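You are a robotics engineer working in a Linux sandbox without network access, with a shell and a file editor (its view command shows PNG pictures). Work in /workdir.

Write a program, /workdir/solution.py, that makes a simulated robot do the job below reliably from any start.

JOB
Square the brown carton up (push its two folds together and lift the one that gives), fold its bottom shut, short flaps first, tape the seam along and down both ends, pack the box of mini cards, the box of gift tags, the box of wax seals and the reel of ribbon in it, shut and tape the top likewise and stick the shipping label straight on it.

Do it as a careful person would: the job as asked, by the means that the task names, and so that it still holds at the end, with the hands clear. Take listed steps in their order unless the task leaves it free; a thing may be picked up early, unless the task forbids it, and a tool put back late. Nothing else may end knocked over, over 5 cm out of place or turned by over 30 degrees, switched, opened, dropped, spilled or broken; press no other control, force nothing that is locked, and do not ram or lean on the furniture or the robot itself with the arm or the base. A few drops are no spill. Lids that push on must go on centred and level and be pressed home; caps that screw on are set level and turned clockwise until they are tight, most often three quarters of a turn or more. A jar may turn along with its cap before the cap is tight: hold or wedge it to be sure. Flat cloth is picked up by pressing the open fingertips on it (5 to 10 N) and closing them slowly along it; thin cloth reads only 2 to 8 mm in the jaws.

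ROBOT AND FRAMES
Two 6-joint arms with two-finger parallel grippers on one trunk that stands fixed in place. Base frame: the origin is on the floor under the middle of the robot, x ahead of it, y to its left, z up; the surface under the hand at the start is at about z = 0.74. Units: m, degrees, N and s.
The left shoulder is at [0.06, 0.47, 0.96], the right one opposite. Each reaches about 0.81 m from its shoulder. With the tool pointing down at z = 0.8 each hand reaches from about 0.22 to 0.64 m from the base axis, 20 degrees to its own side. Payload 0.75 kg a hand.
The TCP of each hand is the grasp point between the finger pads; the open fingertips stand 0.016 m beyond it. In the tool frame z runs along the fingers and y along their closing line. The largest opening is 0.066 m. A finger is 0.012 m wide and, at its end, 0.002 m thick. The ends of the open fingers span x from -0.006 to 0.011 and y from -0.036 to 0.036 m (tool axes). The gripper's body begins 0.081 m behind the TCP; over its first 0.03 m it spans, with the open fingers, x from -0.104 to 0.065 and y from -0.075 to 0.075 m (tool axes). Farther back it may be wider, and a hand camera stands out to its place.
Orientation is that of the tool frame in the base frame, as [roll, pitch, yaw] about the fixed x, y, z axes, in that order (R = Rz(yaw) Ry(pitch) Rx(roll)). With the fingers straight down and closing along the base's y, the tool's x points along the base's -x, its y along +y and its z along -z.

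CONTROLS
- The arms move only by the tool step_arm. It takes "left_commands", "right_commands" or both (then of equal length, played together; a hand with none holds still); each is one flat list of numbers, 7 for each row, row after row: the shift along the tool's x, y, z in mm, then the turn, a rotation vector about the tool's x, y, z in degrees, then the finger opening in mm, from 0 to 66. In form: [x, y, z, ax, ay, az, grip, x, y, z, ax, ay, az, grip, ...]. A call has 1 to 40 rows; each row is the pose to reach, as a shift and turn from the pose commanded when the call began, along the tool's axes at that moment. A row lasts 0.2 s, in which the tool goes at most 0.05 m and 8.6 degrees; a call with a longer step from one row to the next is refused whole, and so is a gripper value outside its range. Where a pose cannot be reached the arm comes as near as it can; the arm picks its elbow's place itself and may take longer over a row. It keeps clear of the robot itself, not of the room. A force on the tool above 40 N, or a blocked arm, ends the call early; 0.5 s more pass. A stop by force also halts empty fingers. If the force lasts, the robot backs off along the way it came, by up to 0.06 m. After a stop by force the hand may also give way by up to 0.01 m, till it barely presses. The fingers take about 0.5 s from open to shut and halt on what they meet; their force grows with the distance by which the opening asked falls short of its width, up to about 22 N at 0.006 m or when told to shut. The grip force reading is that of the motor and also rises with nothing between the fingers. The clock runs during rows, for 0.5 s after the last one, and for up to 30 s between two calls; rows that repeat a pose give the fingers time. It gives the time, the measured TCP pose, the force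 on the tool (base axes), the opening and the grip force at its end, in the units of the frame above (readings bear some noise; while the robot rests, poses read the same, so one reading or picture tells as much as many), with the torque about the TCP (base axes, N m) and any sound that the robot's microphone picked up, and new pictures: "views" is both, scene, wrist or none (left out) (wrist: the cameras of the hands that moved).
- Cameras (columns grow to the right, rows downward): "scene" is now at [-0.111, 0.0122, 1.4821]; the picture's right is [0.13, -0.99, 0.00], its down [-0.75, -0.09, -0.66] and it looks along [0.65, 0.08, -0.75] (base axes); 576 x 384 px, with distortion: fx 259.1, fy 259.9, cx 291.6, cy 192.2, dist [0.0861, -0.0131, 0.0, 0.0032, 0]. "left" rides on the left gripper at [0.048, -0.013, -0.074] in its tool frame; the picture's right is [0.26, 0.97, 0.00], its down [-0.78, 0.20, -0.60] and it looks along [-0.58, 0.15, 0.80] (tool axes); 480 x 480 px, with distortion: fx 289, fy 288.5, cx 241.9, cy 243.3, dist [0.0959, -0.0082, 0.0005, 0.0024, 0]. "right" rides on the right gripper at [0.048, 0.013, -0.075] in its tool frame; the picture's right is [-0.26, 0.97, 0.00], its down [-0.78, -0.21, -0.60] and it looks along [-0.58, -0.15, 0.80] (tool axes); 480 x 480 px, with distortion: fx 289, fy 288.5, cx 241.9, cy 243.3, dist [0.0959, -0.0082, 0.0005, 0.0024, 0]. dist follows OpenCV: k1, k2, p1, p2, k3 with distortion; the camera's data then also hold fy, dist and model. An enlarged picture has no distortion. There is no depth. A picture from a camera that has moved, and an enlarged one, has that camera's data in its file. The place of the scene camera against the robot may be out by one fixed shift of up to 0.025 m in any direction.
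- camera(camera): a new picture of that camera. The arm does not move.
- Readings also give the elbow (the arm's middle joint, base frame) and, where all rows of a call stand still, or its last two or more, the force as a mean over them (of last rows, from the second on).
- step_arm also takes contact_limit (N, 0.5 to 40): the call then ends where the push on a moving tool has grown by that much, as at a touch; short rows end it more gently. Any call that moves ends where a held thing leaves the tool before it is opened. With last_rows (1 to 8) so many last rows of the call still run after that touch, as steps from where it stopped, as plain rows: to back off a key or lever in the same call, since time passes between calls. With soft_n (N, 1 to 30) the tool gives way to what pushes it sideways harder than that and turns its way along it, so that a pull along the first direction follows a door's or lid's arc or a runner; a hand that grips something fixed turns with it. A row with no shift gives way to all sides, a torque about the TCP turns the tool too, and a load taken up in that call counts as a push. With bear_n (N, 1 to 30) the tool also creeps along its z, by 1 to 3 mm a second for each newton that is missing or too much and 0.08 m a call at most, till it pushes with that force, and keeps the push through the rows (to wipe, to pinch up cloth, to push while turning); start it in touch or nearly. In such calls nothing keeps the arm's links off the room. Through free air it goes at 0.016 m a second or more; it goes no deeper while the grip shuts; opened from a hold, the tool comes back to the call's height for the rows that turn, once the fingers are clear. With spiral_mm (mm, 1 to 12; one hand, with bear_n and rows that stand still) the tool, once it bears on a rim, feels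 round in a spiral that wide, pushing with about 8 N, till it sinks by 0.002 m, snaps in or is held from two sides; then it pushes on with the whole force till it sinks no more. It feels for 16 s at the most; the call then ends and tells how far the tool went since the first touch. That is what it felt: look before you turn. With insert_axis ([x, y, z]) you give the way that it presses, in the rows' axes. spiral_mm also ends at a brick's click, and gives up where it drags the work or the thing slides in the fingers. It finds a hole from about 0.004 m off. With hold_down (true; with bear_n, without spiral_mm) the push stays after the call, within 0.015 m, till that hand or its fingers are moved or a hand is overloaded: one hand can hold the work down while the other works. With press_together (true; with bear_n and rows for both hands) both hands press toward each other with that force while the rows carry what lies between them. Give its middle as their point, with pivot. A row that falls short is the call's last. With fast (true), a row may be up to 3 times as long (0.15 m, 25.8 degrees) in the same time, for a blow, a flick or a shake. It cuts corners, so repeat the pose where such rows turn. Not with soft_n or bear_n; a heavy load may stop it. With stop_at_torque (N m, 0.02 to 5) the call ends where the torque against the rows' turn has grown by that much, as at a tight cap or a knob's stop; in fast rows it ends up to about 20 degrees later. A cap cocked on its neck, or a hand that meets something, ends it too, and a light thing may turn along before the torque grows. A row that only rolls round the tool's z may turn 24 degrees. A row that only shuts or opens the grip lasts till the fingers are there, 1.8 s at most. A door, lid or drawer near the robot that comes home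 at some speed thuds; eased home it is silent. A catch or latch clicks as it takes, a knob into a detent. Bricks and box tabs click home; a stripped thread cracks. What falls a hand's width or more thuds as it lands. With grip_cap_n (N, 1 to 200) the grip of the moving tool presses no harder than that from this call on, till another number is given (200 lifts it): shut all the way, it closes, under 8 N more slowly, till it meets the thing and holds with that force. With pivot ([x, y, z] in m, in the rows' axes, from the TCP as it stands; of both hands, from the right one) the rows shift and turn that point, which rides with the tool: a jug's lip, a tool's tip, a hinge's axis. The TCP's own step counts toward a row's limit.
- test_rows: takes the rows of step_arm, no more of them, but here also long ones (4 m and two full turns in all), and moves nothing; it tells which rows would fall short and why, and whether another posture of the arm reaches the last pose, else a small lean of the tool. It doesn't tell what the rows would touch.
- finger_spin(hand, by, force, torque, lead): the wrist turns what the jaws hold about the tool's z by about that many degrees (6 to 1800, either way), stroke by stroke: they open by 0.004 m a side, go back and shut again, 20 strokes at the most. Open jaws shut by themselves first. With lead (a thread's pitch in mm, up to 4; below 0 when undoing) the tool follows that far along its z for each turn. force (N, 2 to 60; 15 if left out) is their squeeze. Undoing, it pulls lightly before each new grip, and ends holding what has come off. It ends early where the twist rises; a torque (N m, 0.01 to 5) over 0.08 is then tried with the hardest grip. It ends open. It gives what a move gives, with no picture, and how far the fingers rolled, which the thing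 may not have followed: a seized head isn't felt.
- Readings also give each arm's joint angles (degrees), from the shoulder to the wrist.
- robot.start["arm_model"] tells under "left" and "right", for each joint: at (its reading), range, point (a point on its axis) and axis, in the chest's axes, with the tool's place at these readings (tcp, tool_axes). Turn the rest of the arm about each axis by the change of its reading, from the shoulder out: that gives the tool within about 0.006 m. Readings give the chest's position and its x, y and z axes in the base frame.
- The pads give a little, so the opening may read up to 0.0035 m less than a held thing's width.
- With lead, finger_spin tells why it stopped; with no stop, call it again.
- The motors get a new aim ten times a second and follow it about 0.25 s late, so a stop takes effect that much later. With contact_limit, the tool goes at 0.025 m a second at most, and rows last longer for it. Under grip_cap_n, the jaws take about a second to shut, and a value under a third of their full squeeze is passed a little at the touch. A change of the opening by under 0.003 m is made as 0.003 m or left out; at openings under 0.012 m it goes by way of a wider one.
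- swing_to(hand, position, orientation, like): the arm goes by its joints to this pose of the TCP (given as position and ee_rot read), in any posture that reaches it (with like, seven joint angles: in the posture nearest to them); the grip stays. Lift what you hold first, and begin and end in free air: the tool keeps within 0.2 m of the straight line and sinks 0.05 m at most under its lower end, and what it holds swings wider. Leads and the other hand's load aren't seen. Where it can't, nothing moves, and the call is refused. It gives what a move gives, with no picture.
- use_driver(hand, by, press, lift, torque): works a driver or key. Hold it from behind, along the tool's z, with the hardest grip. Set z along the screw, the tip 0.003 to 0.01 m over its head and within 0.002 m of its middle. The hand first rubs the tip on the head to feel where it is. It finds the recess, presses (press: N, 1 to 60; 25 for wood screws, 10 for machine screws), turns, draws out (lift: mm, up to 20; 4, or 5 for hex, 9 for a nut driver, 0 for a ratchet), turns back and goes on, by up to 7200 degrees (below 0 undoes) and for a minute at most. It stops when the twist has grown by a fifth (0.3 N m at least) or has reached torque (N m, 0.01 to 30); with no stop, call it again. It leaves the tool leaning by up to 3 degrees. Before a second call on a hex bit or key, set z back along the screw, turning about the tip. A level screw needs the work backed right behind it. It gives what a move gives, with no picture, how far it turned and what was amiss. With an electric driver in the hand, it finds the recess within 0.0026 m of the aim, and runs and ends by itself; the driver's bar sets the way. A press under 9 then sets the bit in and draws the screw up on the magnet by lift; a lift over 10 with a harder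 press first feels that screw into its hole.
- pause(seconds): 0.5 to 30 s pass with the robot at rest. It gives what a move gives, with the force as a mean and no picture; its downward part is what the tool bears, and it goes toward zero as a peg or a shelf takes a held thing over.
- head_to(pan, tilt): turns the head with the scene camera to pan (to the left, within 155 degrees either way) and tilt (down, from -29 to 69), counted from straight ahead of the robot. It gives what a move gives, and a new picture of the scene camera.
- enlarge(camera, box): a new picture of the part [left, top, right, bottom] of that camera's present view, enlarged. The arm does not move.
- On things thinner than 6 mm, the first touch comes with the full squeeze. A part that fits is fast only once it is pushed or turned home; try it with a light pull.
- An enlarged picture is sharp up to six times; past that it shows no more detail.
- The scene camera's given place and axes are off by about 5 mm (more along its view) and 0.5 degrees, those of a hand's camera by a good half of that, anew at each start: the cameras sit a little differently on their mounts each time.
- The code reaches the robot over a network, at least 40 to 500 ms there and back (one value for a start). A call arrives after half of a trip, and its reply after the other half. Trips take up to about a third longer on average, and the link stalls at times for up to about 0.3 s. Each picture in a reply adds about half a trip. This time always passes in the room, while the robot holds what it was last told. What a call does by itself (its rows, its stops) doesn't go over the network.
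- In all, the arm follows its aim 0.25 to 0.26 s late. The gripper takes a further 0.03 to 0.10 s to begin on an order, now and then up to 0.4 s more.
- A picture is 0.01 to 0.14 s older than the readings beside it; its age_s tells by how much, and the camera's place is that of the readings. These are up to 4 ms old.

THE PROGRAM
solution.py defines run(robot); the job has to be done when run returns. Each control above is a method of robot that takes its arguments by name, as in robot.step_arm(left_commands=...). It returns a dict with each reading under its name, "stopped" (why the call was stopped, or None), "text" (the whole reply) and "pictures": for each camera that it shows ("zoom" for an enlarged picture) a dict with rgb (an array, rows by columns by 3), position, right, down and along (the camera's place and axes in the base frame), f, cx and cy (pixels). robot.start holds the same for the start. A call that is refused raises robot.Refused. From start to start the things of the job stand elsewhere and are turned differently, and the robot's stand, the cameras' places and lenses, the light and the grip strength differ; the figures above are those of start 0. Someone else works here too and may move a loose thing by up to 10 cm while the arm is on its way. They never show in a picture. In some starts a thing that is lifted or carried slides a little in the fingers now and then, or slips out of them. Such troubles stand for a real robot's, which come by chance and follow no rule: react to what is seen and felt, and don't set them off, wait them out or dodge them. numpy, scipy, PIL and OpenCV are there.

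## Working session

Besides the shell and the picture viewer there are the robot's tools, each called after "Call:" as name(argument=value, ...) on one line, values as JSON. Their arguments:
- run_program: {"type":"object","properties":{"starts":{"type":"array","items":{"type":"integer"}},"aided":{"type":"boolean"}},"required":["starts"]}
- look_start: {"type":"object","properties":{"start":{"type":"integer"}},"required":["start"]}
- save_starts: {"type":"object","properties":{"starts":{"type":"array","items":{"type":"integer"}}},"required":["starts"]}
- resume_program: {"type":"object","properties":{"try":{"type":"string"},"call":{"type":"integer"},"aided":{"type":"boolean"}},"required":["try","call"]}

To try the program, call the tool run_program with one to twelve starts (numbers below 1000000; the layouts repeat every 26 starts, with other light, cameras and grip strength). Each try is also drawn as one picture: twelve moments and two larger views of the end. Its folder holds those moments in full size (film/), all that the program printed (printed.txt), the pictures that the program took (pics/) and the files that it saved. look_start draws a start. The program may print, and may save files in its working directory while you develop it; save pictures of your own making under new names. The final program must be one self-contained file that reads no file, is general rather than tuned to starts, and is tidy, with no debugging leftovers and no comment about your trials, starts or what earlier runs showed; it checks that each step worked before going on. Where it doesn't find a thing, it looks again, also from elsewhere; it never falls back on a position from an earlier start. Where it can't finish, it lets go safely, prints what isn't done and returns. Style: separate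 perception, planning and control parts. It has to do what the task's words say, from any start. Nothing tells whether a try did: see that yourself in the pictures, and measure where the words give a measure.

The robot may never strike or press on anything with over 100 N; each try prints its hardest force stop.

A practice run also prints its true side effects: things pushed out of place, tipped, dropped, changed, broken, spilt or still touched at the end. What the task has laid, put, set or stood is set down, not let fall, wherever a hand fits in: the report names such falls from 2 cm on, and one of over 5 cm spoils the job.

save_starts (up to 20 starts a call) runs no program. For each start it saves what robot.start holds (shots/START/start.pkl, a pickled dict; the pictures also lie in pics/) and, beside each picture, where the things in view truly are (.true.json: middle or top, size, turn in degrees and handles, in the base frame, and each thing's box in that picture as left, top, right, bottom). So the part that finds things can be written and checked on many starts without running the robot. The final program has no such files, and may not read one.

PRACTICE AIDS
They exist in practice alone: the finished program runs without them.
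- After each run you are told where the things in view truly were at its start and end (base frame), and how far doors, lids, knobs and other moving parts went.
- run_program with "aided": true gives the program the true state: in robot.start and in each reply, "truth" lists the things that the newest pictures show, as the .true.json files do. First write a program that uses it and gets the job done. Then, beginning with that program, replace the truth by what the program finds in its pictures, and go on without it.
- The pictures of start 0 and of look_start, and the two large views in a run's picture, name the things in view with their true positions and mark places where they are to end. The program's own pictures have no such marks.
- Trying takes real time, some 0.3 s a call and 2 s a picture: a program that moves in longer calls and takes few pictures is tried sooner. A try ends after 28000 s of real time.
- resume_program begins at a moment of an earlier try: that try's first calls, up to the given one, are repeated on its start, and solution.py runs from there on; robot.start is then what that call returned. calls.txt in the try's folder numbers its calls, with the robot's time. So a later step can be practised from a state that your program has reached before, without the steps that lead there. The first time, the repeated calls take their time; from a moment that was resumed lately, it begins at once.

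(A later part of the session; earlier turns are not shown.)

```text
truly, at the end (base frame, m): brown carton middle [0.434, -0.012, 0.791], turned -49.0 degrees; reel of ribbon middle [0.361, -0.084, 0.791], turned -21.0 degrees; shipping label middle [0.349, -0.082, 0.843], turned 42.0 degrees; blue tape gun middle [0.456, -0.421, 0.769], turned 5.0 degrees; pack of tissue paper middle [0.485, 0.45, 0.748], turned 2.0 degrees; brown carton back top flap middle [0.352, -0.081, 0.841], turned to 90.4 degrees (shut 90.0, open 0.0); pack of backing boards middle [0.45, -0.595, 0.749], turned -2.0 degrees; brown carton right top flap middle [0.423, -0.108, 0.835], turned to 95.1 degrees (shut 90.0, open 0.0); brown carton back wall middle [0.325, -0.104, 0.791], turned to 89.4 degrees (shut 90.0, open 0.0)
truly, parts that move: brown carton back wall turns from 90 (shut) to 0 (open) degrees: 178 at the start, 45 to 178 on the way, 89.4 at the end; brown carton back bottom flap turns from 90 (shut) to 0 (open) degrees: 0 at the start, -8.8 to 90.6 on the way, 90 at the end; brown carton back top flap turns from 90 (shut) to 0 (open) degrees: 0 at the start, -105.3 to 90.8 on the way, 90.4 at the end; brown carton left top flap turns from 90 (shut) to 0 (open) degrees: 0 at the start, -67.4 to 162.7 on the way, 93.7 at the end; brown carton front top flap turns from 90 (shut) to 0 (open) degrees: 0 at the start, -108.5 to 90.7 on the way, 90.6 at the end; brown carton left wall turns from 90 (shut) to 0 (open) degrees: 2 at the start, 2 to 135 on the way, 90.6 at the end; brown carton front bottom flap turns from 90 (shut) to 0 (open) degrees: 0 at the start, 0 to 90.8 on the way, 90 at the end; brown carton left bottom flap turns from 90 (shut) to 0 (open) degrees: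 0 at the start, 0 to 159.3 on the way, 89.8 at the end
The carton is packed, taped and labelled.

start 111: the program ran to its end; ended at 1167 s after 623 calls; force stops 0; side effects: none; picture: runs/102_start111/film.png
truly, at the start (base frame, m): brown carton middle [0.356, 0.004, 0.741], turned -72.0 degrees; box of mini cards middle [0.376, 0.352, 0.757], turned -80.0 degrees; brown carton inside top [0.314, -0.01, 0.813], turned -72.0 degrees; box of gift tags middle [0.461, 0.293, 0.754], turned -86.0 degrees; box of wax seals middle [0.586, 0.317, 0.755], turned 143.0 degrees; reel of ribbon middle [0.383, 0.209, 0.754], turned 164.0 degrees; shipping label middle [0.673, -0.206, 0.815], turned -83.0 degrees; brown carton left bottom flap middle [0.269, 0.007, 0.747], turned to 0.0 degrees (shut 90.0, open 0.0); brown carton front bottom flap middle [0.275, -0.023, 0.741], turned to 0.0 degrees (shut 90.0, open 0.0); brown carton left wall middle [0.346, 0.033, 0.747], turned to 2.0 degrees (shut 90.0, open 0.0); brown carton back bottom flap middle [0.319, -0.155, 0.75], turned to 0.0 degrees (shut 90.0, open 0.0); brown carton back wall middle [0.4, -0.128, 0.75], turned to 178.0 degrees (shut 90.0, open 0.0); brown carton left top flap middle [0.424, 0.059, 0.747], turned to 0.0 degrees (shut 90.0, open 0.0); brown carton front top flap middle [0.437, 0.031, 0.741], turned to 0.0 degrees (shut 90.0, open 0.0); brown carton back top flap middle [0.481, -0.101, 0.75], turned to 0.0 degrees (shut 90.0, open 0.0); blue tape gun middle [0.414, -0.318, 0.769], turned 2.0 degrees
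truly, at the end (base frame, m): brown carton middle [0.423, 0.011, 0.791], turned -47.0 degrees; reel of ribbon middle [0.349, -0.063, 0.791], turned 87.0 degrees; shipping label middle [0.342, -0.062, 0.843], turned 44.0 degrees; blue tape gun middle [0.404, -0.322, 0.769], turned 5.0 degrees; pack of backing boards middle [0.45, -0.545, 0.749], turned -2.0 degrees; pack of tissue paper middle [0.485, 0.5, 0.748], turned 2.0 degrees
truly, parts that move: brown carton left bottom flap turns from 90 (shut) to 0 (open) degrees: 0 at the start, 0 to 159.7 on the way, 89.9 at the end; brown carton front bottom flap turns from 90 (shut) to 0 (open) degrees: 0 at the start, 0 to 90.8 on the way, 90.1 at the end; brown carton left wall turns from 90 (shut) to 0 (open) degrees: 2 at the start, 2 to 135 on the way, 90.5 at the end; brown carton back bottom flap turns from 90 (shut) to 0 (open) degrees: 0 at the start, -8.9 to 90.7 on the way, 90.1 at the end; brown carton back wall turns from 90 (shut) to 0 (open) degrees: 178 at the start, 45 to 178 on the way, 89.5 at the end; brown carton left top flap turns from 90 (shut) to 0 (open) degrees: 0 at the start, -65.9 to 157.7 on the way, 92.7 at the end; brown carton front top flap turns from 90 (shut) to 0 (open) degrees: 0 at the start, -104 to 90.6 on the way, 90.5 at the end; brown carton back top flap turns from 90 (shut) to 0 (open) degrees: 0 at the start, -96.9 to 90.6 on the way, 90.2 at the end
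The carton is packed, taped and labelled.

start 112: the program ran to its end; ended at 1214 s after 605 calls; force stops 0; side effects: none; picture: runs/102_start112/film.png
truly, at the start (base frame, m): brown carton middle [0.44, -0.05, 0.741], turned -90.0 degrees; box of mini cards middle [0.468, 0.119, 0.757], turned -113.0 degrees; brown carton inside top [0.395, -0.05, 0.813], turned -90.0 degrees; box of gift tags middle [0.343, 0.236, 0.754], turned -122.0 degrees; box of wax seals middle [0.499, 0.228, 0.755], turned -17.0 degrees; reel of ribbon middle [0.606, 0.195, 0.754], turned 108.0 degrees; shipping label middle [0.648, -0.32, 0.815], turned -90.0 degrees; brown carton front bottom flap middle [0.355, -0.05, 0.741], turned to 0.0 degrees (shut 90.0, open 0.0); brown carton back bottom flap middle [0.355, -0.19, 0.75], turned to 0.0 degrees (shut 90.0, open 0.0); brown carton left bottom flap middle [0.358, -0.02, 0.747], turned to 0.0 degrees (shut 90.0, open 0.0); brown carton back wall middle [0.44, -0.19, 0.75], turned to 178.0 degrees (shut 90.0, open 0.0); brown carton left wall middle [0.44, -0.02, 0.747], turned to 2.0 degrees (shut 90.0, open 0.0); brown carton left top flap middle [0.522, -0.02, 0.747], turned to 0.0 degrees (shut 90.0, open 0.0); brown carton front top flap middle [0.525, -0.05, 0.741], turned to 0.0 degrees (shut 90.0, open 0.0); brown carton back top flap middle [0.525, -0.19, 0.75], turned to 0.0 degrees (shut 90.0, open 0.0); pack of tissue paper middle [0.535, 0.4, 0.748], turned 2.0 degrees
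truly, at the end (base frame, m): brown carton middle [0.418, -0.001, 0.791], turned -50.0 degrees; reel of ribbon middle [0.343, -0.078, 0.791], turned -5.0 degrees; shipping label middle [0.335, -0.069, 0.843], turned 40.0 degrees; blue tape gun middle [0.468, -0.479, 0.769], turned 11.0 degrees; brown carton back top flap middle [0.339, -0.075, 0.841], turned to 90.1 degrees (shut 90.0, open 0.0); brown carton right top flap middle [0.406, -0.101, 0.835], turned to 94.0 degrees (shut 90.0, open 0.0); pack of tissue paper middle [0.536, 0.4, 0.748], turned 2.0 degrees
truly, parts that move: brown carton front bottom flap turns from 90 (shut) to 0 (open) degrees: 0 at the start, 0 to 90.4 on the way, 90 at the end; brown carton back bottom flap turns from 90 (shut) to 0 (open) degrees: 0 at the start, -7.9 to 90.5 on the way, 90 at the end; brown carton left bottom flap turns from 90 (shut) to 0 (open) degrees: 0 at the start, 0 to 161.8 on the way, 89.7 at the end; brown carton back wall turns from 90 (shut) to 0 (open) degrees: 178 at the start, 45 to 178 on the way, 92.7 at the end; brown carton left wall turns from 90 (shut) to 0 (open) degrees: 2 at the start, 2 to 135 on the way, 87.3 at the end; brown carton left top flap turns from 90 (shut) to 0 (open) degrees: 0 at the start, -64.1 to 159.1 on the way, 91.1 at the end; brown carton front top flap turns from 90 (shut) to 0 (open) degrees: 0 at the start, -108.6 to 90.4 on the way, 90.3 at the end; brown carton back top flap turns from 90 (shut) to 0 (open) degrees: 0 at the start, -110.4 to 90.5 on the way, 90.1 at the end
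The carton is packed, taped and labelled.

start 113: the program ran to its end; ended at 1056 s after 609 calls; force stops 0; side effects: none; picture: runs/102_start113/film.png
truly, at the start (base frame, m): brown carton middle [0.472, 0.007, 0.741], turned -80.0 degrees; box of mini cards middle [0.378, 0.234, 0.757], turned -88.0 degrees; brown carton inside top [0.428, 0.0, 0.813], turned -80.0 degrees; box of gift tags middle [0.469, 0.345, 0.754], turned -128.0 degrees; box of wax seals middle [0.37, 0.419, 0.755], turned 40.0 degrees; reel of ribbon middle [0.664, 0.202, 0.754], turned 37.0 degrees; shipping label middle [0.69, -0.204, 0.815], turned -83.0 degrees; brown carton front bottom flap middle [0.388, -0.008, 0.741], turned to 0.0 degrees (shut 90.0, open 0.0); brown carton left bottom flap middle [0.386, 0.023, 0.747], turned to 0.0 degrees (shut 90.0, open 0.0); brown carton back bottom flap middle [0.412, -0.145, 0.75], turned to 0.0 degrees (shut 90.0, open 0.0); brown carton left wall middle [0.466, 0.037, 0.747], turned to 2.0 degrees (shut 90.0, open 0.0); brown carton back wall middle [0.496, -0.131, 0.75], turned to 178.0 degrees (shut 90.0, open 0.0); brown carton left top flap middle [0.547, 0.051, 0.747], turned to 0.0 degrees (shut 90.0, open 0.0); brown carton front top flap middle [0.556, 0.022, 0.741], turned to 0.0 degrees (shut 90.0, open 0.0); brown carton back top flap middle [0.58, -0.116, 0.75], turned to 0.0 degrees (shut 90.0, open 0.0); pack of tissue paper middle [0.585, 0.5, 0.748], turned 2.0 degrees
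truly, at the end (base frame, m): brown carton middle [0.432, 0.001, 0.791], turned -50.0 degrees; reel of ribbon middle [0.36, -0.072, 0.791], turned -66.0 degrees; shipping label middle [0.347, -0.07, 0.843], turned 41.0 degrees; blue tape gun middle [0.483, -0.363, 0.769], turned 4.0 degrees; brown carton back top flap middle [0.353, -0.073, 0.841], turned to 90.1 degrees (shut 90.0, open 0.0); brown carton right top flap middle [0.42, -0.099, 0.838], turned to 90.0 degrees (shut 90.0, open 0.0); brown carton back wall middle [0.326, -0.095, 0.791], turned to 92.8 degrees (shut 90.0, open 0.0)
truly, parts that move: brown carton front bottom flap turns from 90 (shut) to 0 (open) degrees: 0 at the start, 0 to 90.4 on the way, 90 at the end; brown carton left bottom flap turns from 90 (shut) to 0 (open) degrees: 0 at the start, 0 to 161.5 on the way, 89.7 at the end; brown carton back bottom flap turns from 90 (shut) to 0 (open) degrees: 0 at the start, -9.2 to 90.4 on the way, 90 at the end; brown carton left wall turns from 90 (shut) to 0 (open) degrees: 2 at the start, 2 to 135 on the way, 87.2 at the end; brown carton back wall turns from 90 (shut) to 0 (open) degrees: 178 at the start, 45 to 178 on the way, 92.8 at the end; brown carton left top flap turns from 90 (shut) to 0 (open) degrees: 0 at the start, -66.5 to 159.4 on the way, 90.4 at the end; brown carton front top flap turns from 90 (shut) to 0 (open) degrees: 0 at the start, -106.9 to 90.4 on the way, 90.3 at the end; brown carton back top flap turns from 90 (shut) to 0 (open) degrees: 0 at the start, -110 to 90.4 on the way, 90.1 at the end
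Trying again, as the fold does not rise.
The carton is packed, taped and labelled.

start 114: the program ran to its end; ended at 1061 s after 626 calls; force stops 0; side effects: none; picture: runs/102_start114/film.png
truly, at the start (base frame, m): brown carton middle [0.486, 0.057, 0.741], turned -105.0 degrees; box of mini cards middle [0.465, 0.256, 0.757], turned 179.0 degrees; brown carton inside top [0.443, 0.069, 0.813], turned -105.0 degrees; box of gift tags middle [0.465, 0.365, 0.754], turned -52.0 degrees; box of wax seals middle [0.593, 0.339, 0.755], turned 84.0 degrees; reel of ribbon middle [0.587, 0.23, 0.754], turned 47.0 degrees; shipping label middle [0.673, -0.165, 0.815], turned -84.0 degrees; brown carton back bottom flap middle [0.367, -0.055, 0.75], turned to 0.0 degrees (shut 90.0, open 0.0); brown carton back wall middle [0.45, -0.078, 0.75], turned to 178.0 degrees (shut 90.0, open 0.0); brown carton front bottom flap middle [0.404, 0.08, 0.741], turned to 0.0 degrees (shut 90.0, open 0.0); brown carton left bottom flap middle [0.415, 0.108, 0.747], turned to 0.0 degrees (shut 90.0, open 0.0); brown carton back top flap middle [0.532, -0.1, 0.75], turned to 0.0 degrees (shut 90.0, open 0.0); brown carton left wall middle [0.494, 0.087, 0.747], turned to 2.0 degrees (shut 90.0, open 0.0); brown carton front top flap middle [0.569, 0.035, 0.741], turned to 0.0 degrees (shut 90.0, open 0.0); brown carton left top flap middle [0.573, 0.065, 0.747], turned to 0.0 degrees (shut 90.0, open 0.0); pack of tissue paper middle [0.585, 0.55, 0.748], turned 2.0 degrees
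truly, at the end (base frame, m): brown carton middle [0.416, 0.023, 0.791], turned -50.0 degrees; reel of ribbon middle [0.335, -0.049, 0.791], turned -63.0 degrees; shipping label middle [0.33, -0.042, 0.843], turned 41.0 degrees
truly, parts that move: brown carton back bottom flap turns from 90 (shut) to 0 (open) degrees: 0 at the start, -9.6 to 90.7 on the way, 90.1 at the end; brown carton back wall turns from 90 (shut) to 0 (open) degrees: 178 at the start, 45 to 178 on the way, 89.6 at the end; brown carton front bottom flap turns from 90 (shut) to 0 (open) degrees: 0 at the start, 0 to 90.8 on the way, 90.1 at the end; brown carton left bottom flap turns from 90 (shut) to 0 (open) degrees: 0 at the start, 0 to 160.5 on the way, 89.9 at the end; brown carton back top flap turns from 90 (shut) to 0 (open) degrees: 0 at the start, -96.6 to 90.6 on the way, 90.3 at the end; brown carton left wall turns from 90 (shut) to 0 (open) degrees: 2 at the start, 2 to 135 on the way, 90.4 at the end; brown carton front top flap turns from 90 (shut) to 0 (open) degrees: 0 at the start, -107.8 to 90.6 on the way, 90.5 at the end; brown carton left top flap turns from 90 (shut) to 0 (open) degrees: 0 at the start, -67.6 to 157.8 on the way, 92.1 at the end
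Trying again, as an arm was stopped: stopped in row 8 (right hand): the held thing left the tool.
The carton is packed, taped and labelled.

start 115: the program ran to its end; ended at 1215 s after 634 calls; force stops 1, the hardest at 40 N; side effects: none; picture: runs/102_start115/film.png
truly, at the start (base frame, m): box of mini cards middle [0.316, 0.148, 0.757], turned -89.0 degrees; brown carton inside top [0.379, -0.048, 0.813], turned -128.0 degrees; box of gift tags middle [0.535, 0.126, 0.754], turned 100.0 degrees; box of wax seals middle [0.568, 0.275, 0.755], turned 147.0 degrees; reel of ribbon middle [0.427, 0.195, 0.754], turned -24.0 degrees; shipping label middle [0.653, -0.311, 0.815], turned -95.0 degrees; brown carton back wall middle [0.329, -0.186, 0.75], turned to 178.0 degrees (shut 90.0, open 0.0); brown carton back bottom flap middle [0.261, -0.133, 0.75], turned to 0.0 degrees (shut 90.0, open 0.0); brown carton back top flap middle [0.396, -0.238, 0.75], turned to 0.0 degrees (shut 90.0, open 0.0); brown carton front bottom flap middle [0.347, -0.023, 0.741], turned to 0.0 degrees (shut 90.0, open 0.0); brown carton left wall middle [0.433, -0.051, 0.747], turned to 2.0 degrees (shut 90.0, open 0.0); brown carton left bottom flap middle [0.368, -0.001, 0.747], turned to 0.0 degrees (shut 90.0, open 0.0); brown carton front top flap middle [0.482, -0.127, 0.741], turned to 0.0 degrees (shut 90.0, open 0.0); brown carton left top flap middle [0.498, -0.102, 0.747], turned to 0.0 degrees (shut 90.0, open 0.0); pack of tissue paper middle [0.485, 0.4, 0.748], turned 2.0 degrees; blue tape gun middle [0.41, -0.462, 0.769], turned -2.0 degrees
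truly, at the end (base frame, m): brown carton middle [0.427, -0.005, 0.791], turned -50.0 degrees; reel of ribbon middle [0.349, -0.084, 0.791], turned -36.0 degrees; shipping label middle [0.349, -0.078, 0.843], turned 41.0 degrees; blue tape gun middle [0.401, -0.47, 0.769], turned 0.0 degrees; pack of tissue paper middle [0.485, 0.4, 0.748], turned 2.0 degrees; brown carton back top flap middle [0.349, -0.079, 0.841], turned to 90.1 degrees (shut 90.0, open 0.0); brown carton right top flap middle [0.415, -0.105, 0.836], turned to 92.7 degrees (shut 90.0, open 0.0); brown carton back wall middle [0.321, -0.101, 0.791], turned to 92.7 degrees (shut 90.0, open 0.0)
truly, parts that move: brown carton back wall turns from 90 (shut) to 0 (open) degrees: 178 at the start, 45 to 178 on the way, 92.7 at the end; brown carton back bottom flap turns from 90 (shut) to 0 (open) degrees: 0 at the start, -8.8 to 90.4 on the way, 90 at the end; brown carton back top flap turns from 90 (shut) to 0 (open) degrees: 0 at the start, -96.6 to 90.4 on the way, 90.1 at the end; brown carton front bottom flap turns from 90 (shut) to 0 (open) degrees: 0 at the start, 0 to 90.4 on the way, 90 at the end; brown carton left wall turns from 90 (shut) to 0 (open) degrees: 2 at the start, 2 to 135 on the way, 87.3 at the end; brown carton left bottom flap turns from 90 (shut) to 0 (open) degrees: 0 at the start, 0 to 160.4 on the way, 89.7 at the end; brown carton front top flap turns from 90 (shut) to 0 (open) degrees: 0 at the start, -105.1 to 90.4 on the way, 90.3 at the end; brown carton left top flap turns from 90 (shut) to 0 (open) degrees: 0 at the start, -65.8 to 162.2 on the way, 90.6 at the end
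Trying again, as an arm was stopped: stopped in row 5 (right hand): the force on the tool passed its limit at 40 N (the readings are from after the stop).
The carton is packed, taped and labelled.
```

```bash
cd /workdir; ls runs/102_start104 runs/102_start104/pics | head -150; tail -5 runs/102_start104/calls.txt | cut -c1-300
```

```text
runs/102_start104:
calls.txt
film
film.png
pics
printed.txt
solution.py

runs/102_start104/pics:
000_left.json
000_left.png
000_right.json
000_right.png
000_scene.json
000_scene.png
003_scene.json
003_scene.png
004_zoom.json
004_zoom.png
008_left.json
008_left.png
012_left.json
012_left.png
015_left.json
015_left.png
019_left.json
019_left.png
023_left.json
023_left.png
026_left.json
026_left.png
030_left.json
030_left.png
034_left.json
034_left.png
039_right.json
039_right.png
043_right.json
043_right.png
046_right.json
046_right.png
050_right.json
050_right.png
054_right.json
054_right.png
058_right.json
058_right.png
062_right.json
062_right.png
066_right.json
066_right.png
069_scene.json
069_scene.png
070_zoom.json
070_zoom.png
074_scene.json
074_scene.png
075_zoom.json
075_zoom.png
076_scene.json
076_scene.png
077_zoom.json
077_zoom.png
078_scene.json
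078_scene.png
079_zoom.json
079_zoom.png
080_scene.json
080_scene.png
081_zoom.json
081_zoom.png
088_left.json
088_left.png
092_scene.json
092_scene.png
093_zoom.json
093_zoom.png
094_scene.json
094_scene.png
095_zoom.json
095_zoom.png
101_left.json
101_left.png
110_scene.json
110_scene.png
111_zoom.json
111_zoom.png
112_scene.json
112_scene.png
113_zoom.json
113_zoom.png
114_scene.json
114_scene.png
115_zoom.json
115_zoom.png
116_scene.json
116_scene.png
117_zoom.json
117_zoom.png
123_left.json
123_left.png
140_scene.json
140_scene.png
141_zoom.json
141_zoom.png
142_scene.json
142_scene.png
143_zoom.json
143_zoom.png
152_scene.json
152_scene.png
153_zoom.json
153_zoom.png
154_scene.json
154_scene.png
155_zoom.json
155_zoom.png
164_scene.json
164_scene.png
165_zoom.json
165_zoom.png
166_scene.json
166_scene.png
167_zoom.json
167_zoom.png
175_scene.json
175_scene.png
176_zoom.json
176_zoom.png
177_scene.json
177_scene.png
178_zoom.json
178_zoom.png
190_scene.json
190_scene.png
191_zoom.json
191_zoom.png
192_scene.json
192_scene.png
193_zoom.json
193_zoom.png
196_zoom.json
196_zoom.png
209_zoom.json
209_zoom.png
214_zoom.json
214_zoom.png
219_zoom.json
219_zoom.png
225_zoom.json
802 1540.1 s step_arm
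803 1540.5 s camera
804 1543.3 s step_arm
805 1545.1 s step_arm
806 1547.2 s swing_to
```

View /workdir/runs/102_start104/film.png

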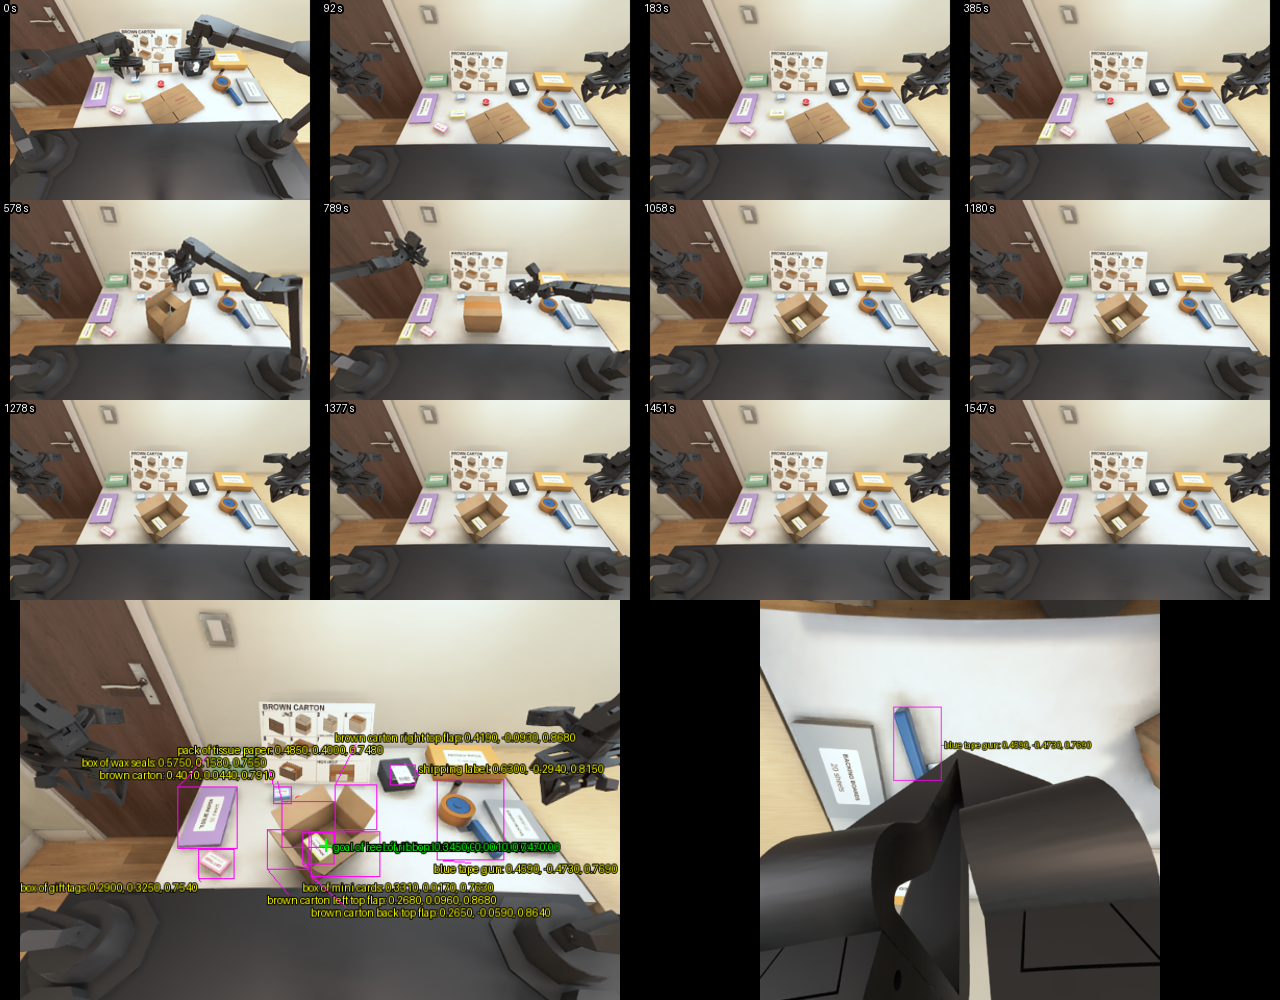

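```bash
cd /workdir && sed -n 1,150p dev/job.py | grep -v "#D$"; sed -n 548,585p dev/job.py
```

```text
class Skill:
    """A part of the job."""

    def __init__(self, world):
        self.world, self.rig = world, world.rig

    def persist(self, action, tries=3):
        """Does something; after a trouble, it clears the hands and begins again."""
        for _ in range(tries - 1):
            try:
                return action()
            except Trouble as trouble:
                print(f'#{self.rig.n} TROUBLE', trouble, where())  #R print('Trying again, as %s.' % trouble)
                self.rig.withdraw()
        return action()


class Calibrating(Skill):
    def calibrate(self):
        """Learns the errors of joints and cameras from pictures of the flat carton."""
        rig, world = self.rig, self.world
        rig.calibration = Calibration()
        place, view = world.see_flat()
        sights = [('scene', view, None, sight_flat(view, place))]
        for side in SIDES:
            for pose in calibration_poses(side, vec(*place[:2], TABLE)):
                with contextlib.suppress(Refusal):
                    rig.swing(side, pose)
                    rig.call('pause', seconds=0.5)
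                    view = world.eyes.hand(side)
                    sights.append((side, view, rig.joints(side), sight_flat(view, place)))
            rig.park(side)
        if norm((world.see_flat()[0] - place) * (1, 1, 0.003)) > 0.003:
            raise Trouble('the flat carton does not lie still')
        _, miss = rig.calibration.fit([sight for sight in sights if sight[3] is not None], place)
        if miss > 0.002:
            raise Trouble('the cameras and arms could not be calibrated')
        for side in SIDES:
            rig.swing(side, parked(side))

    def run(self):
        self.persist(self.calibrate)


class Handling(Skill):
    """Moves the goods."""

    def take(self, name, side, hold):
        """Tells whether the good was where it had been seen, and is in the hand now."""
        rig, top = self.rig, self.world.goods[name]
        pose = top @ grasp(*hold)
        rig.swing(side, raised(side, backed(pose, 0.07)), pose)
        rig.go({side: backed(pose, 0.07)}, grip=66)
        rig.settle(side)
        score, seen = find_good(self.world.eyes.hand(side), name, near=top.p)
        turn = wrap(yaw_of(seen) - yaw_of(top), 180)
        if score > 0.3 and norm(seen.p - top.p) < 0.015 and abs(turn) < 10:
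            pose = level(*seen.p, yaw_of(top) + turn) @ grasp(*hold)
            rig.go({side: backed(pose, 0.028)}, speed=0.1)
            rig.settle(side)
            rig.go({side: pose}, speed=0.05)
            rig.jaws(side, 0)
            if abs(rig.width(side) + 0.002 - GOODS[name][0][1]) > 0.005:
                rig.jaws(side, 66)
        rig.go({side: [backed(pose, 0.06), raised(side, backed(pose, 0.06))]}, speed=0.12)
        return rig.holds(side)

    def set_down(self, side, pose, height):
        """Lowers what the hand holds from a height to its place, and lets go."""
        rig, over = self.rig, raised(side, pose, height)
        rig.swing(side, raised(side, pose), over, pose)
        rig.go({side: over}, speed=0.1)
        rig.settle(side)
        if not rig.holds(side):
            raise Slipped('what the hand held has left it')
        rig.go({side: pose}, speed=0.06)
        rig.jaws(side, 1000 * rig.width(side) + 9)
        rig.go({side: [backed(pose, 0.03), over, raised(side, pose)]}, speed=0.1)

    def drag(self, ways):
        """Presses the shut fingertips on something and takes it along."""
        rig = self.rig
        for s, way in ways.items():
            rig.swing(s, raised(s, way[0]), *way)
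        rig.go({s: way[0].shifted(0.02 * Z) for s, way in ways.items()}, grip=0)
        rig.settle(*ways)
        rig.go({s: [pose.shifted(-0.009 * Z) for pose in way] for s, way in ways.items()}, speed=0.05)
        rig.go({s: [way[-1].shifted(0.03 * Z), raised(s, way[-1])] for s, way in ways.items()}, speed=0.12)

    def shift(self, name, carton, room):
        """Makes the next move that brings a good out of a room and within easy reach. Tells whether there was one."""
        world = self.world
        errand = Errand(name, world.goods[name], world.obstacles(name) + carton, room, world.bare).plan()
        if errand:
            kind, (side, *move) = errand
            if kind == 'drag':
                self.drag({side: move[0]})
            elif self.take(name, side, move[0]):
                self.set_down(side, move[1].shifted(0.001 * Z), 0.81)
            self.rig.park()
        return bool(errand)


class Squaring(Handling):
    def __init__(self, world):
        super().__init__(world)
        self.lifts, self.radius = itertools.cycle((-0.001, -0.0025, 0, -0.0015, 0.001, -0.003)), FACE

    def make_room(self):
        """Moves goods out of the way, and slides the flat carton to where both hands can work on it."""
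        world, stuck = self.world, set()
        world.tools = tool_blocks(world.see_gun(), world.see_label())
        for _ in range(16):
            place = world.see_flat()[0]
            world.see_goods()
            way, in_way = plan_squaring(place, world.goods, world.tools)
            awkward = [name for name, top in world.goods.items()
                       if name not in stuck and not packing_grasp(name, top, [DECK] + world.tools)]
            for name in sorted(in_way, key=lambda name: -world.goods[name].p[1]) + awkward:
                if self.shift(name, [flat_block(place)], working_room(way)):
                    break
                stuck.add(name)
            else:
                if norm((way[-1] - place) * (1, 1, 0.002)) < 0.005:
                    world.front, world.corner = front_of(place), 2.0
                    return
                self.drag(plan_slide(way))
        raise Trouble('no room could be made for the carton')

    def reach_folds(self, right, pitch):
        """Sets the left fingertips against the near fold, and the right ones at a pose."""
        rig, front, corner = self.rig, self.world.front, self.world.corner
        rig.swing('left', stop_pose(front, 0.02, 0.12, pitch), *(stop_pose(front, 0, 0, steep) for steep in (pitch, 48, 38)))
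        rig.swing('right', right.shifted(0.1 * Z), *(lift_pose(front, angle) for angle in range(0, 151, 15)))
        self.world.see_lying(corner)
        if norm(self.world.front.p - front.p) > 0.008:
            raise Trouble('the carton does not lie still')
        rig.go({'left': stop_pose(front, 0.004, 0.016, pitch), 'right': right.shifted(0.012 * Z)}, grip=50)
        rig.settle(*SIDES)
        rig.go({'left': stop_pose(front, 0.004, -0.004, pitch), 'right': right}, speed=0.04)
        self.world.front = front

    def lift_fold(self):
        """Pushes the two folds of the flat carton together, and lifts the one that gives."""
        rig, front, lift = self.rig, self.world.front, next(self.lifts)
        self.persist(lambda: self.spread_flaps(True, 118))


class Packing(Handling, Placing):
    def pack(self, name):
        world = self.world
        for _ in range(6):
            self.rig.park()
            world.see_standing()
            self.centre(PACKING_SITE, 0.035)
            world.see_goods()
            choice = packing_grasp(name, world.goods[name], world.obstacles(name), world.rim)
            if choice is None:
                carton = open_carton_blocks(world.rim)
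                if not self.shift(name, carton, carton):
                    raise Trouble('the %s is out of reach' % name)
            elif self.take(name, *choice):
                self.set_down(choice[0], packing_pose(world.rim, name, choice[0], choice[1][1]), 0.9)
                del world.goods[name]
                return self.rig.park()
        raise Trouble('the %s could not be taken' % name)

    def run(self):
        for name in GOODS:
            self.persist(lambda: self.pack(name), 4)
        self.world.see_standing()  #D
        goods_note(self.world)  #D


class Labelling(Placing):
    def __init__(self, world):
        super().__init__(world)
        self.depths, self.in_hand = itertools.cycle((-0.037, -0.031, -0.034)), False

    def dab(self, *places):
        rim = self.world.rim
        self.rig.go({'left': [dab_pose(rim, along, up) for along in places for up in (0.012, -0.009, -0.009, 0.012)]}, speed=0.06)
```

```bash
cd /workdir && cat dev/world.py | grep -v "#D$"; ls runs/102_start104/pics | grep png | awk -F_ '$1>480' | tr '\n' ' '
```

```text
class World:
    """What is known of the things on the table, and the looks that keep it up to date."""

    def __init__(self, rig):
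        self.rig, self.eyes = rig, Eyes(rig)
        self.goods, self.tools, self.bare = dict.fromkeys(GOODS), [], None
        self.front, self.corner = None, 0.0
        self.rim, self.upright, self.flaps = None, False, np.zeros(4)

    def see_flat(self):
        """The flat carton's place, and the view that shows it."""
        self.rig.park()
        place = find_flat(self.eyes.scene())
        if place is None:
            raise Trouble('the flat carton is not to be seen')
        view = self.eyes.close_up(vec(*place[:2], TABLE), 0.2)
        return fit_flat(view, place)[0], view

    def fit_carton(self, build, starts, spread, favour=0.0):
        """The numbers of the carton that build makes, fitted from the best of the starts.

        Another start than the first has to be better by favour. With the hands out of the way, a carton that is not
        where it should be is looked for round about."""
        free = all(map(self.rig.is_parked, SIDES))
        starts, fits = np.array(starts, float), []
        for again in range(1 + free):
            if again:
                starts[:, :3] = search_faces(self.eyes.scene(), lambda x: build(x).faces(), starts[0])[:3]
            view = self.eyes.close_up(build(starts[0]).pose.p + 0.015 * Z, 0.18)
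            fits += [fit_faces([view], lambda x: build(x).faces(), start, spread) for start in starts]
            x, share = max(fits, key=lambda fit: fit[1] + favour * (fit is fits[0]))
            if share > 0.56:
                return x
        if share < (0.5 if free else 0.45 if len(x) == 4 else 0.3):
            raise Trouble('the carton is not as it should be')
        return x

    def see_lying(self, *corners):
        """Finds the front wall and the corner's angle of the lying carton, whose corner is near one of those given."""
        starts = [(*self.front.p[:2], yaw_of(self.front), corner) for corner in corners or (self.corner, *range(3, 110, 12))]
        x = self.fit_carton(lambda x: lying_carton(*x), starts, (0.015, 0.015, 5, 12))
        self.front, self.corner = level(x[0], x[1], TABLE, x[2]), x[3]

    def expect_standing(self, place, upright):
        self.upright, self.flaps = upright, np.zeros(4)
        self.rim = rim_of(place, upright)

    def see_standing(self, *guesses, spread=10, favour=0.0):
        """Finds the rim, the corner and the upper flaps of the standing carton, whose flaps are near one of the guesses."""
        starts = [(*self.rim.p[:2], yaw_of(self.rim), 90, *flaps) for flaps in guesses or [self.flaps]]
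        x = self.fit_carton(lambda x: standing_carton(self.upright, *x), starts, (0.015, 0.015, 6, 5) + (spread,) * 4, favour)
        self.rim, self.corner, self.flaps = rim_of(x, self.upright), x[3], x[4:]

    def see_which_way_up(self):
        """Finds the carton, with its bottom shut and its top open, standing as it is thought to or else the other way up."""
        place, first = (*self.rim.p[:2], yaw_of(self.rim)), self.upright
        for upright in (first, not first):
            with contextlib.suppress(Trouble):
                self.expect_standing(place, upright)
                return self.see_standing(np.zeros(4) if upright else SHUT, spread=4)
        self.expect_standing(place, first)
        raise Trouble('the carton does not stand')

    def see_from_hand(self, side, pose):
        self.rig.swing(side, pose)
        self.rig.jaws(side, 66)
        view = self.eyes.hand(side)
        self.rig.park(side)
        return view

    def seek(self, name, find, radius, least, *spots):
        """Finds a tool with the scene camera, or else with the right hand's camera over these spots of the table."""
        _, pose = find(self.eyes.scene())
        score, pose = find(self.eyes.close_up(pose.p, radius), pose.p)
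        for spot in spots:
            if score < least and not self.rig.holds('right'):
                score, pose = find(self.see_from_hand('right', over_view('right', spot)), spot)
        if score < least:
            raise Trouble('the %s is not to be seen' % name)
        return pose

    def see_gun(self):
        return self.seek('tape gun', find_gun, 0.2, 0.4, vec(0.52, -0.3, TABLE), vec(0.45, -0.42, TABLE))

    def see_label(self):
        return self.seek('label', find_label, 0.12, 0.45, vec(0.66, -0.26, TABLE))

    def see_grip(self):
        """The hand's pose on the gun that it holds, and its angle to the handle."""
        hand = self.rig.pose('right')
        score, grip = fit_held_gun(self.eyes.close_up(hand.p - 0.09 * Z, 0.17), hand)
        return grip_on_gun(*grip), grip[0]

    def see_tape(self):
        """How far the shorter end of the tape runs down its wall."""
        near = near_leg(self.eyes.close_up(self.rim.p - 0.02 * Z, 0.15), self.rim, self.corner)
        far = far_leg(self.see_from_hand('right', far_wall_view(self.rim)), self.rim, self.corner)
        return min(near, far)

    def see_goods(self):
        """Finds the goods that are not packed yet, and the bare table between them."""
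        self.bare = bare_table(self.eyes.scene())
        found = dict.fromkeys(self.goods, (0, None))
        for y in (0.17, -0.2):
            missing = [name for name in found if found[name][0] < 0.7]
            view = self.eyes.close_up(vec(0.45, y, TABLE), 0.28) if missing else None
            found.update({name: max(found[name], find_good(view, name), key=lambda f: f[0]) for name in missing})
        spots = [np.clip(top.p, (0.5, -0.2, TABLE), (0.6, 0.25, TABLE))
                 for name, top in self.goods.items() if top and found[name][0] < 0.55]
        for spot in spots + [vec(0.54, 0.08, TABLE), vec(0.54, -0.06, TABLE), vec(0.35, 0.2, TABLE)]:
            side, missing = 'left' if spot[1] > 0 else 'right', [name for name in found if found[name][0] < 0.55]
            view = self.see_from_hand(side, over_view(side, spot)) if missing else None
            found.update({name: max(found[name], find_good(view, name, near=spot), key=lambda f: f[0]) for name in missing})
        for name, (score, top) in found.items():
            if score < 0.45:
                raise Trouble('the %s is not to be seen' % name)
            self.goods[name] = top

    def obstacles(self, name):
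        return [DECK] + self.tools + [good_block(other, top) for other, top in self.goods.items() if other != name]


483_left.png 490_left.png 493_zoom.png 494_scene.png 495_zoom.png 496_zoom.png 499_left.png 505_left.png 508_zoom.png 509_scene.png 510_zoom.png 511_zoom.png 514_left.png 521_left.png 524_zoom.png 525_scene.png 526_zoom.png 527_zoom.png 530_left.png 535_left.png 538_zoom.png 539_scene.png 540_zoom.png 541_zoom.png 544_left.png 551_left.png 554_zoom.png 555_scene.png 556_zoom.png 557_zoom.png 560_left.png 567_left.png 571_zoom.png 572_scene.png 573_zoom.png 574_zoom.png 577_left.png 583_left.png 586_zoom.png 587_scene.png 588_zoom.png 589_zoom.png 592_left.png 598_left.png 601_zoom.png 602_scene.png 603_zoom.png 604_zoom.png 607_left.png 612_left.png 615_zoom.png 616_scene.png 617_zoom.png 618_zoom.png 621_left.png 627_left.png 630_zoom.png 631_scene.png 632_zoom.png 633_zoom.png 636_left.png 643_left.png 646_zoom.png 647_scene.png 648_zoom.png 649_zoom.png 652_left.png 658_left.png 662_zoom.png 663_scene.png 664_zoom.png 665_zoom.png 668_left.png 674_left.png 677_zoom.png 678_scene.png 679_zoom.png 680_zoom.png 683_left.png 690_left.png 693_zoom.png 694_scene.png 695_zoom.png 696_zoom.png 699_left.png 705_left.png 708_zoom.png 709_scene.png 710_zoom.png 711_zoom.png 714_left.png 721_left.png 724_zoom.png 725_scene.png 726_zoom.png 727_zoom.png 730_left.png 737_left.png 740_zoom.png 741_scene.png 742_zoom.png 743_zoom.png 746_left.png 753_left.png 757_zoom.png 758_scene.png 759_zoom.png 760_zoom.png 763_left.png 769_left.png 772_zoom.png 773_scene.png 774_zoom.png 775_zoom.png 778_left.png 783_left.png 786_zoom.png 787_scene.png 788_zoom.png 789_zoom.png 792_left.png 798_left.png 801_zoom.png 802_scene.png 803_zoom.png 804_zoom.png 807_left.png 813_left.png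 816_zoom.png 817_scene.png 818_zoom.png 819_zoom.png 822_left.png 828_left.png 831_zoom.png 832_scene.png 833_zoom.png 834_zoom.png 837_left.png 843_left.png 
```

```bash
cd /workdir && cat dev/montage.py; cd runs/102_start104/pics; python3 - <<'E'
from PIL import Image
names=['483_left','490_left','499_left','505_left','514_left','521_left','496_zoom','837_left']
W=Image.new('RGB',(4*400,800))
for i,n in enumerate(names):
    W.paste(Image.open(n+'.png').convert('RGB').resize((400,400)),((i%4)*400,(i//4)*400))
W.save('/tmp/m.png')
E
ls | grep left.png | awk -F_ '$1>400 && $1<500' | tr '\n' ' '; sed -n 438,480p ../calls.txt
```

```text
import sys
from PIL import Image, ImageDraw
def montage(paths,out,cols=3,size=None,crop=None,labels=None):
    ims=[Image.open(p).convert('RGB') for p in paths]
    if crop: ims=[i.crop(crop) for i in ims]
    if size: ims=[i.resize(size,Image.LANCZOS) for i in ims]
    w=max(i.width for i in ims);h=max(i.height for i in ims)
    rows=(len(ims)+cols-1)//cols
    M=Image.new('RGB',(w*cols,h*rows))
    for k,i in enumerate(ims):
        M.paste(i,((k%cols)*w,(k//cols)*h))
        ImageDraw.Draw(M).text(((k%cols)*w+3,(k//cols)*h+3),labels[k] if labels else paths[k][-28:],fill=(255,255,0))
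    M.save(out)
if __name__=='__main__':
    montage(sys.argv[3:],sys.argv[1],int(sys.argv[2]))
457_left.png 463_left.png 483_left.png 490_left.png 499_left.png 438 959.5 s head_to
439 959.9 s enlarge
440 965.3 s enlarge
441 967.5 s swing_to
442 969.5 s step_arm
443 969.8 s camera
444 971.8 s swing_to
445 974.1 s swing_to
446 975.7 s step_arm
447 976.7 s step_arm
448 977.8 s step_arm
449 978.8 s step_arm
450 979.0 s camera
451 981.8 s step_arm
452 984.0 s swing_to
453 984.2 s enlarge
454 985.8 s head_to
455 986.3 s enlarge
456 991.3 s enlarge
457 993.5 s swing_to
458 994.7 s step_arm
459 994.9 s camera
460 996.9 s swing_to
461 999.2 s swing_to
462 1000.8 s step_arm
463 1001.8 s step_arm
464 1002.8 s step_arm
465 1003.1 s camera
466 1005.9 s step_arm
467 1008.0 s swing_to
468 1008.3 s enlarge
469 1009.9 s head_to
470 1010.3 s enlarge
471 1014.9 s enlarge
472 1017.2 s swing_to
473 1018.4 s step_arm
474 1018.7 s camera
475 1020.7 s swing_to
476 1022.9 s swing_to
477 1024.5 s step_arm
478 1025.5 s step_arm
479 1026.5 s step_arm
480 1027.4 s step_arm
```

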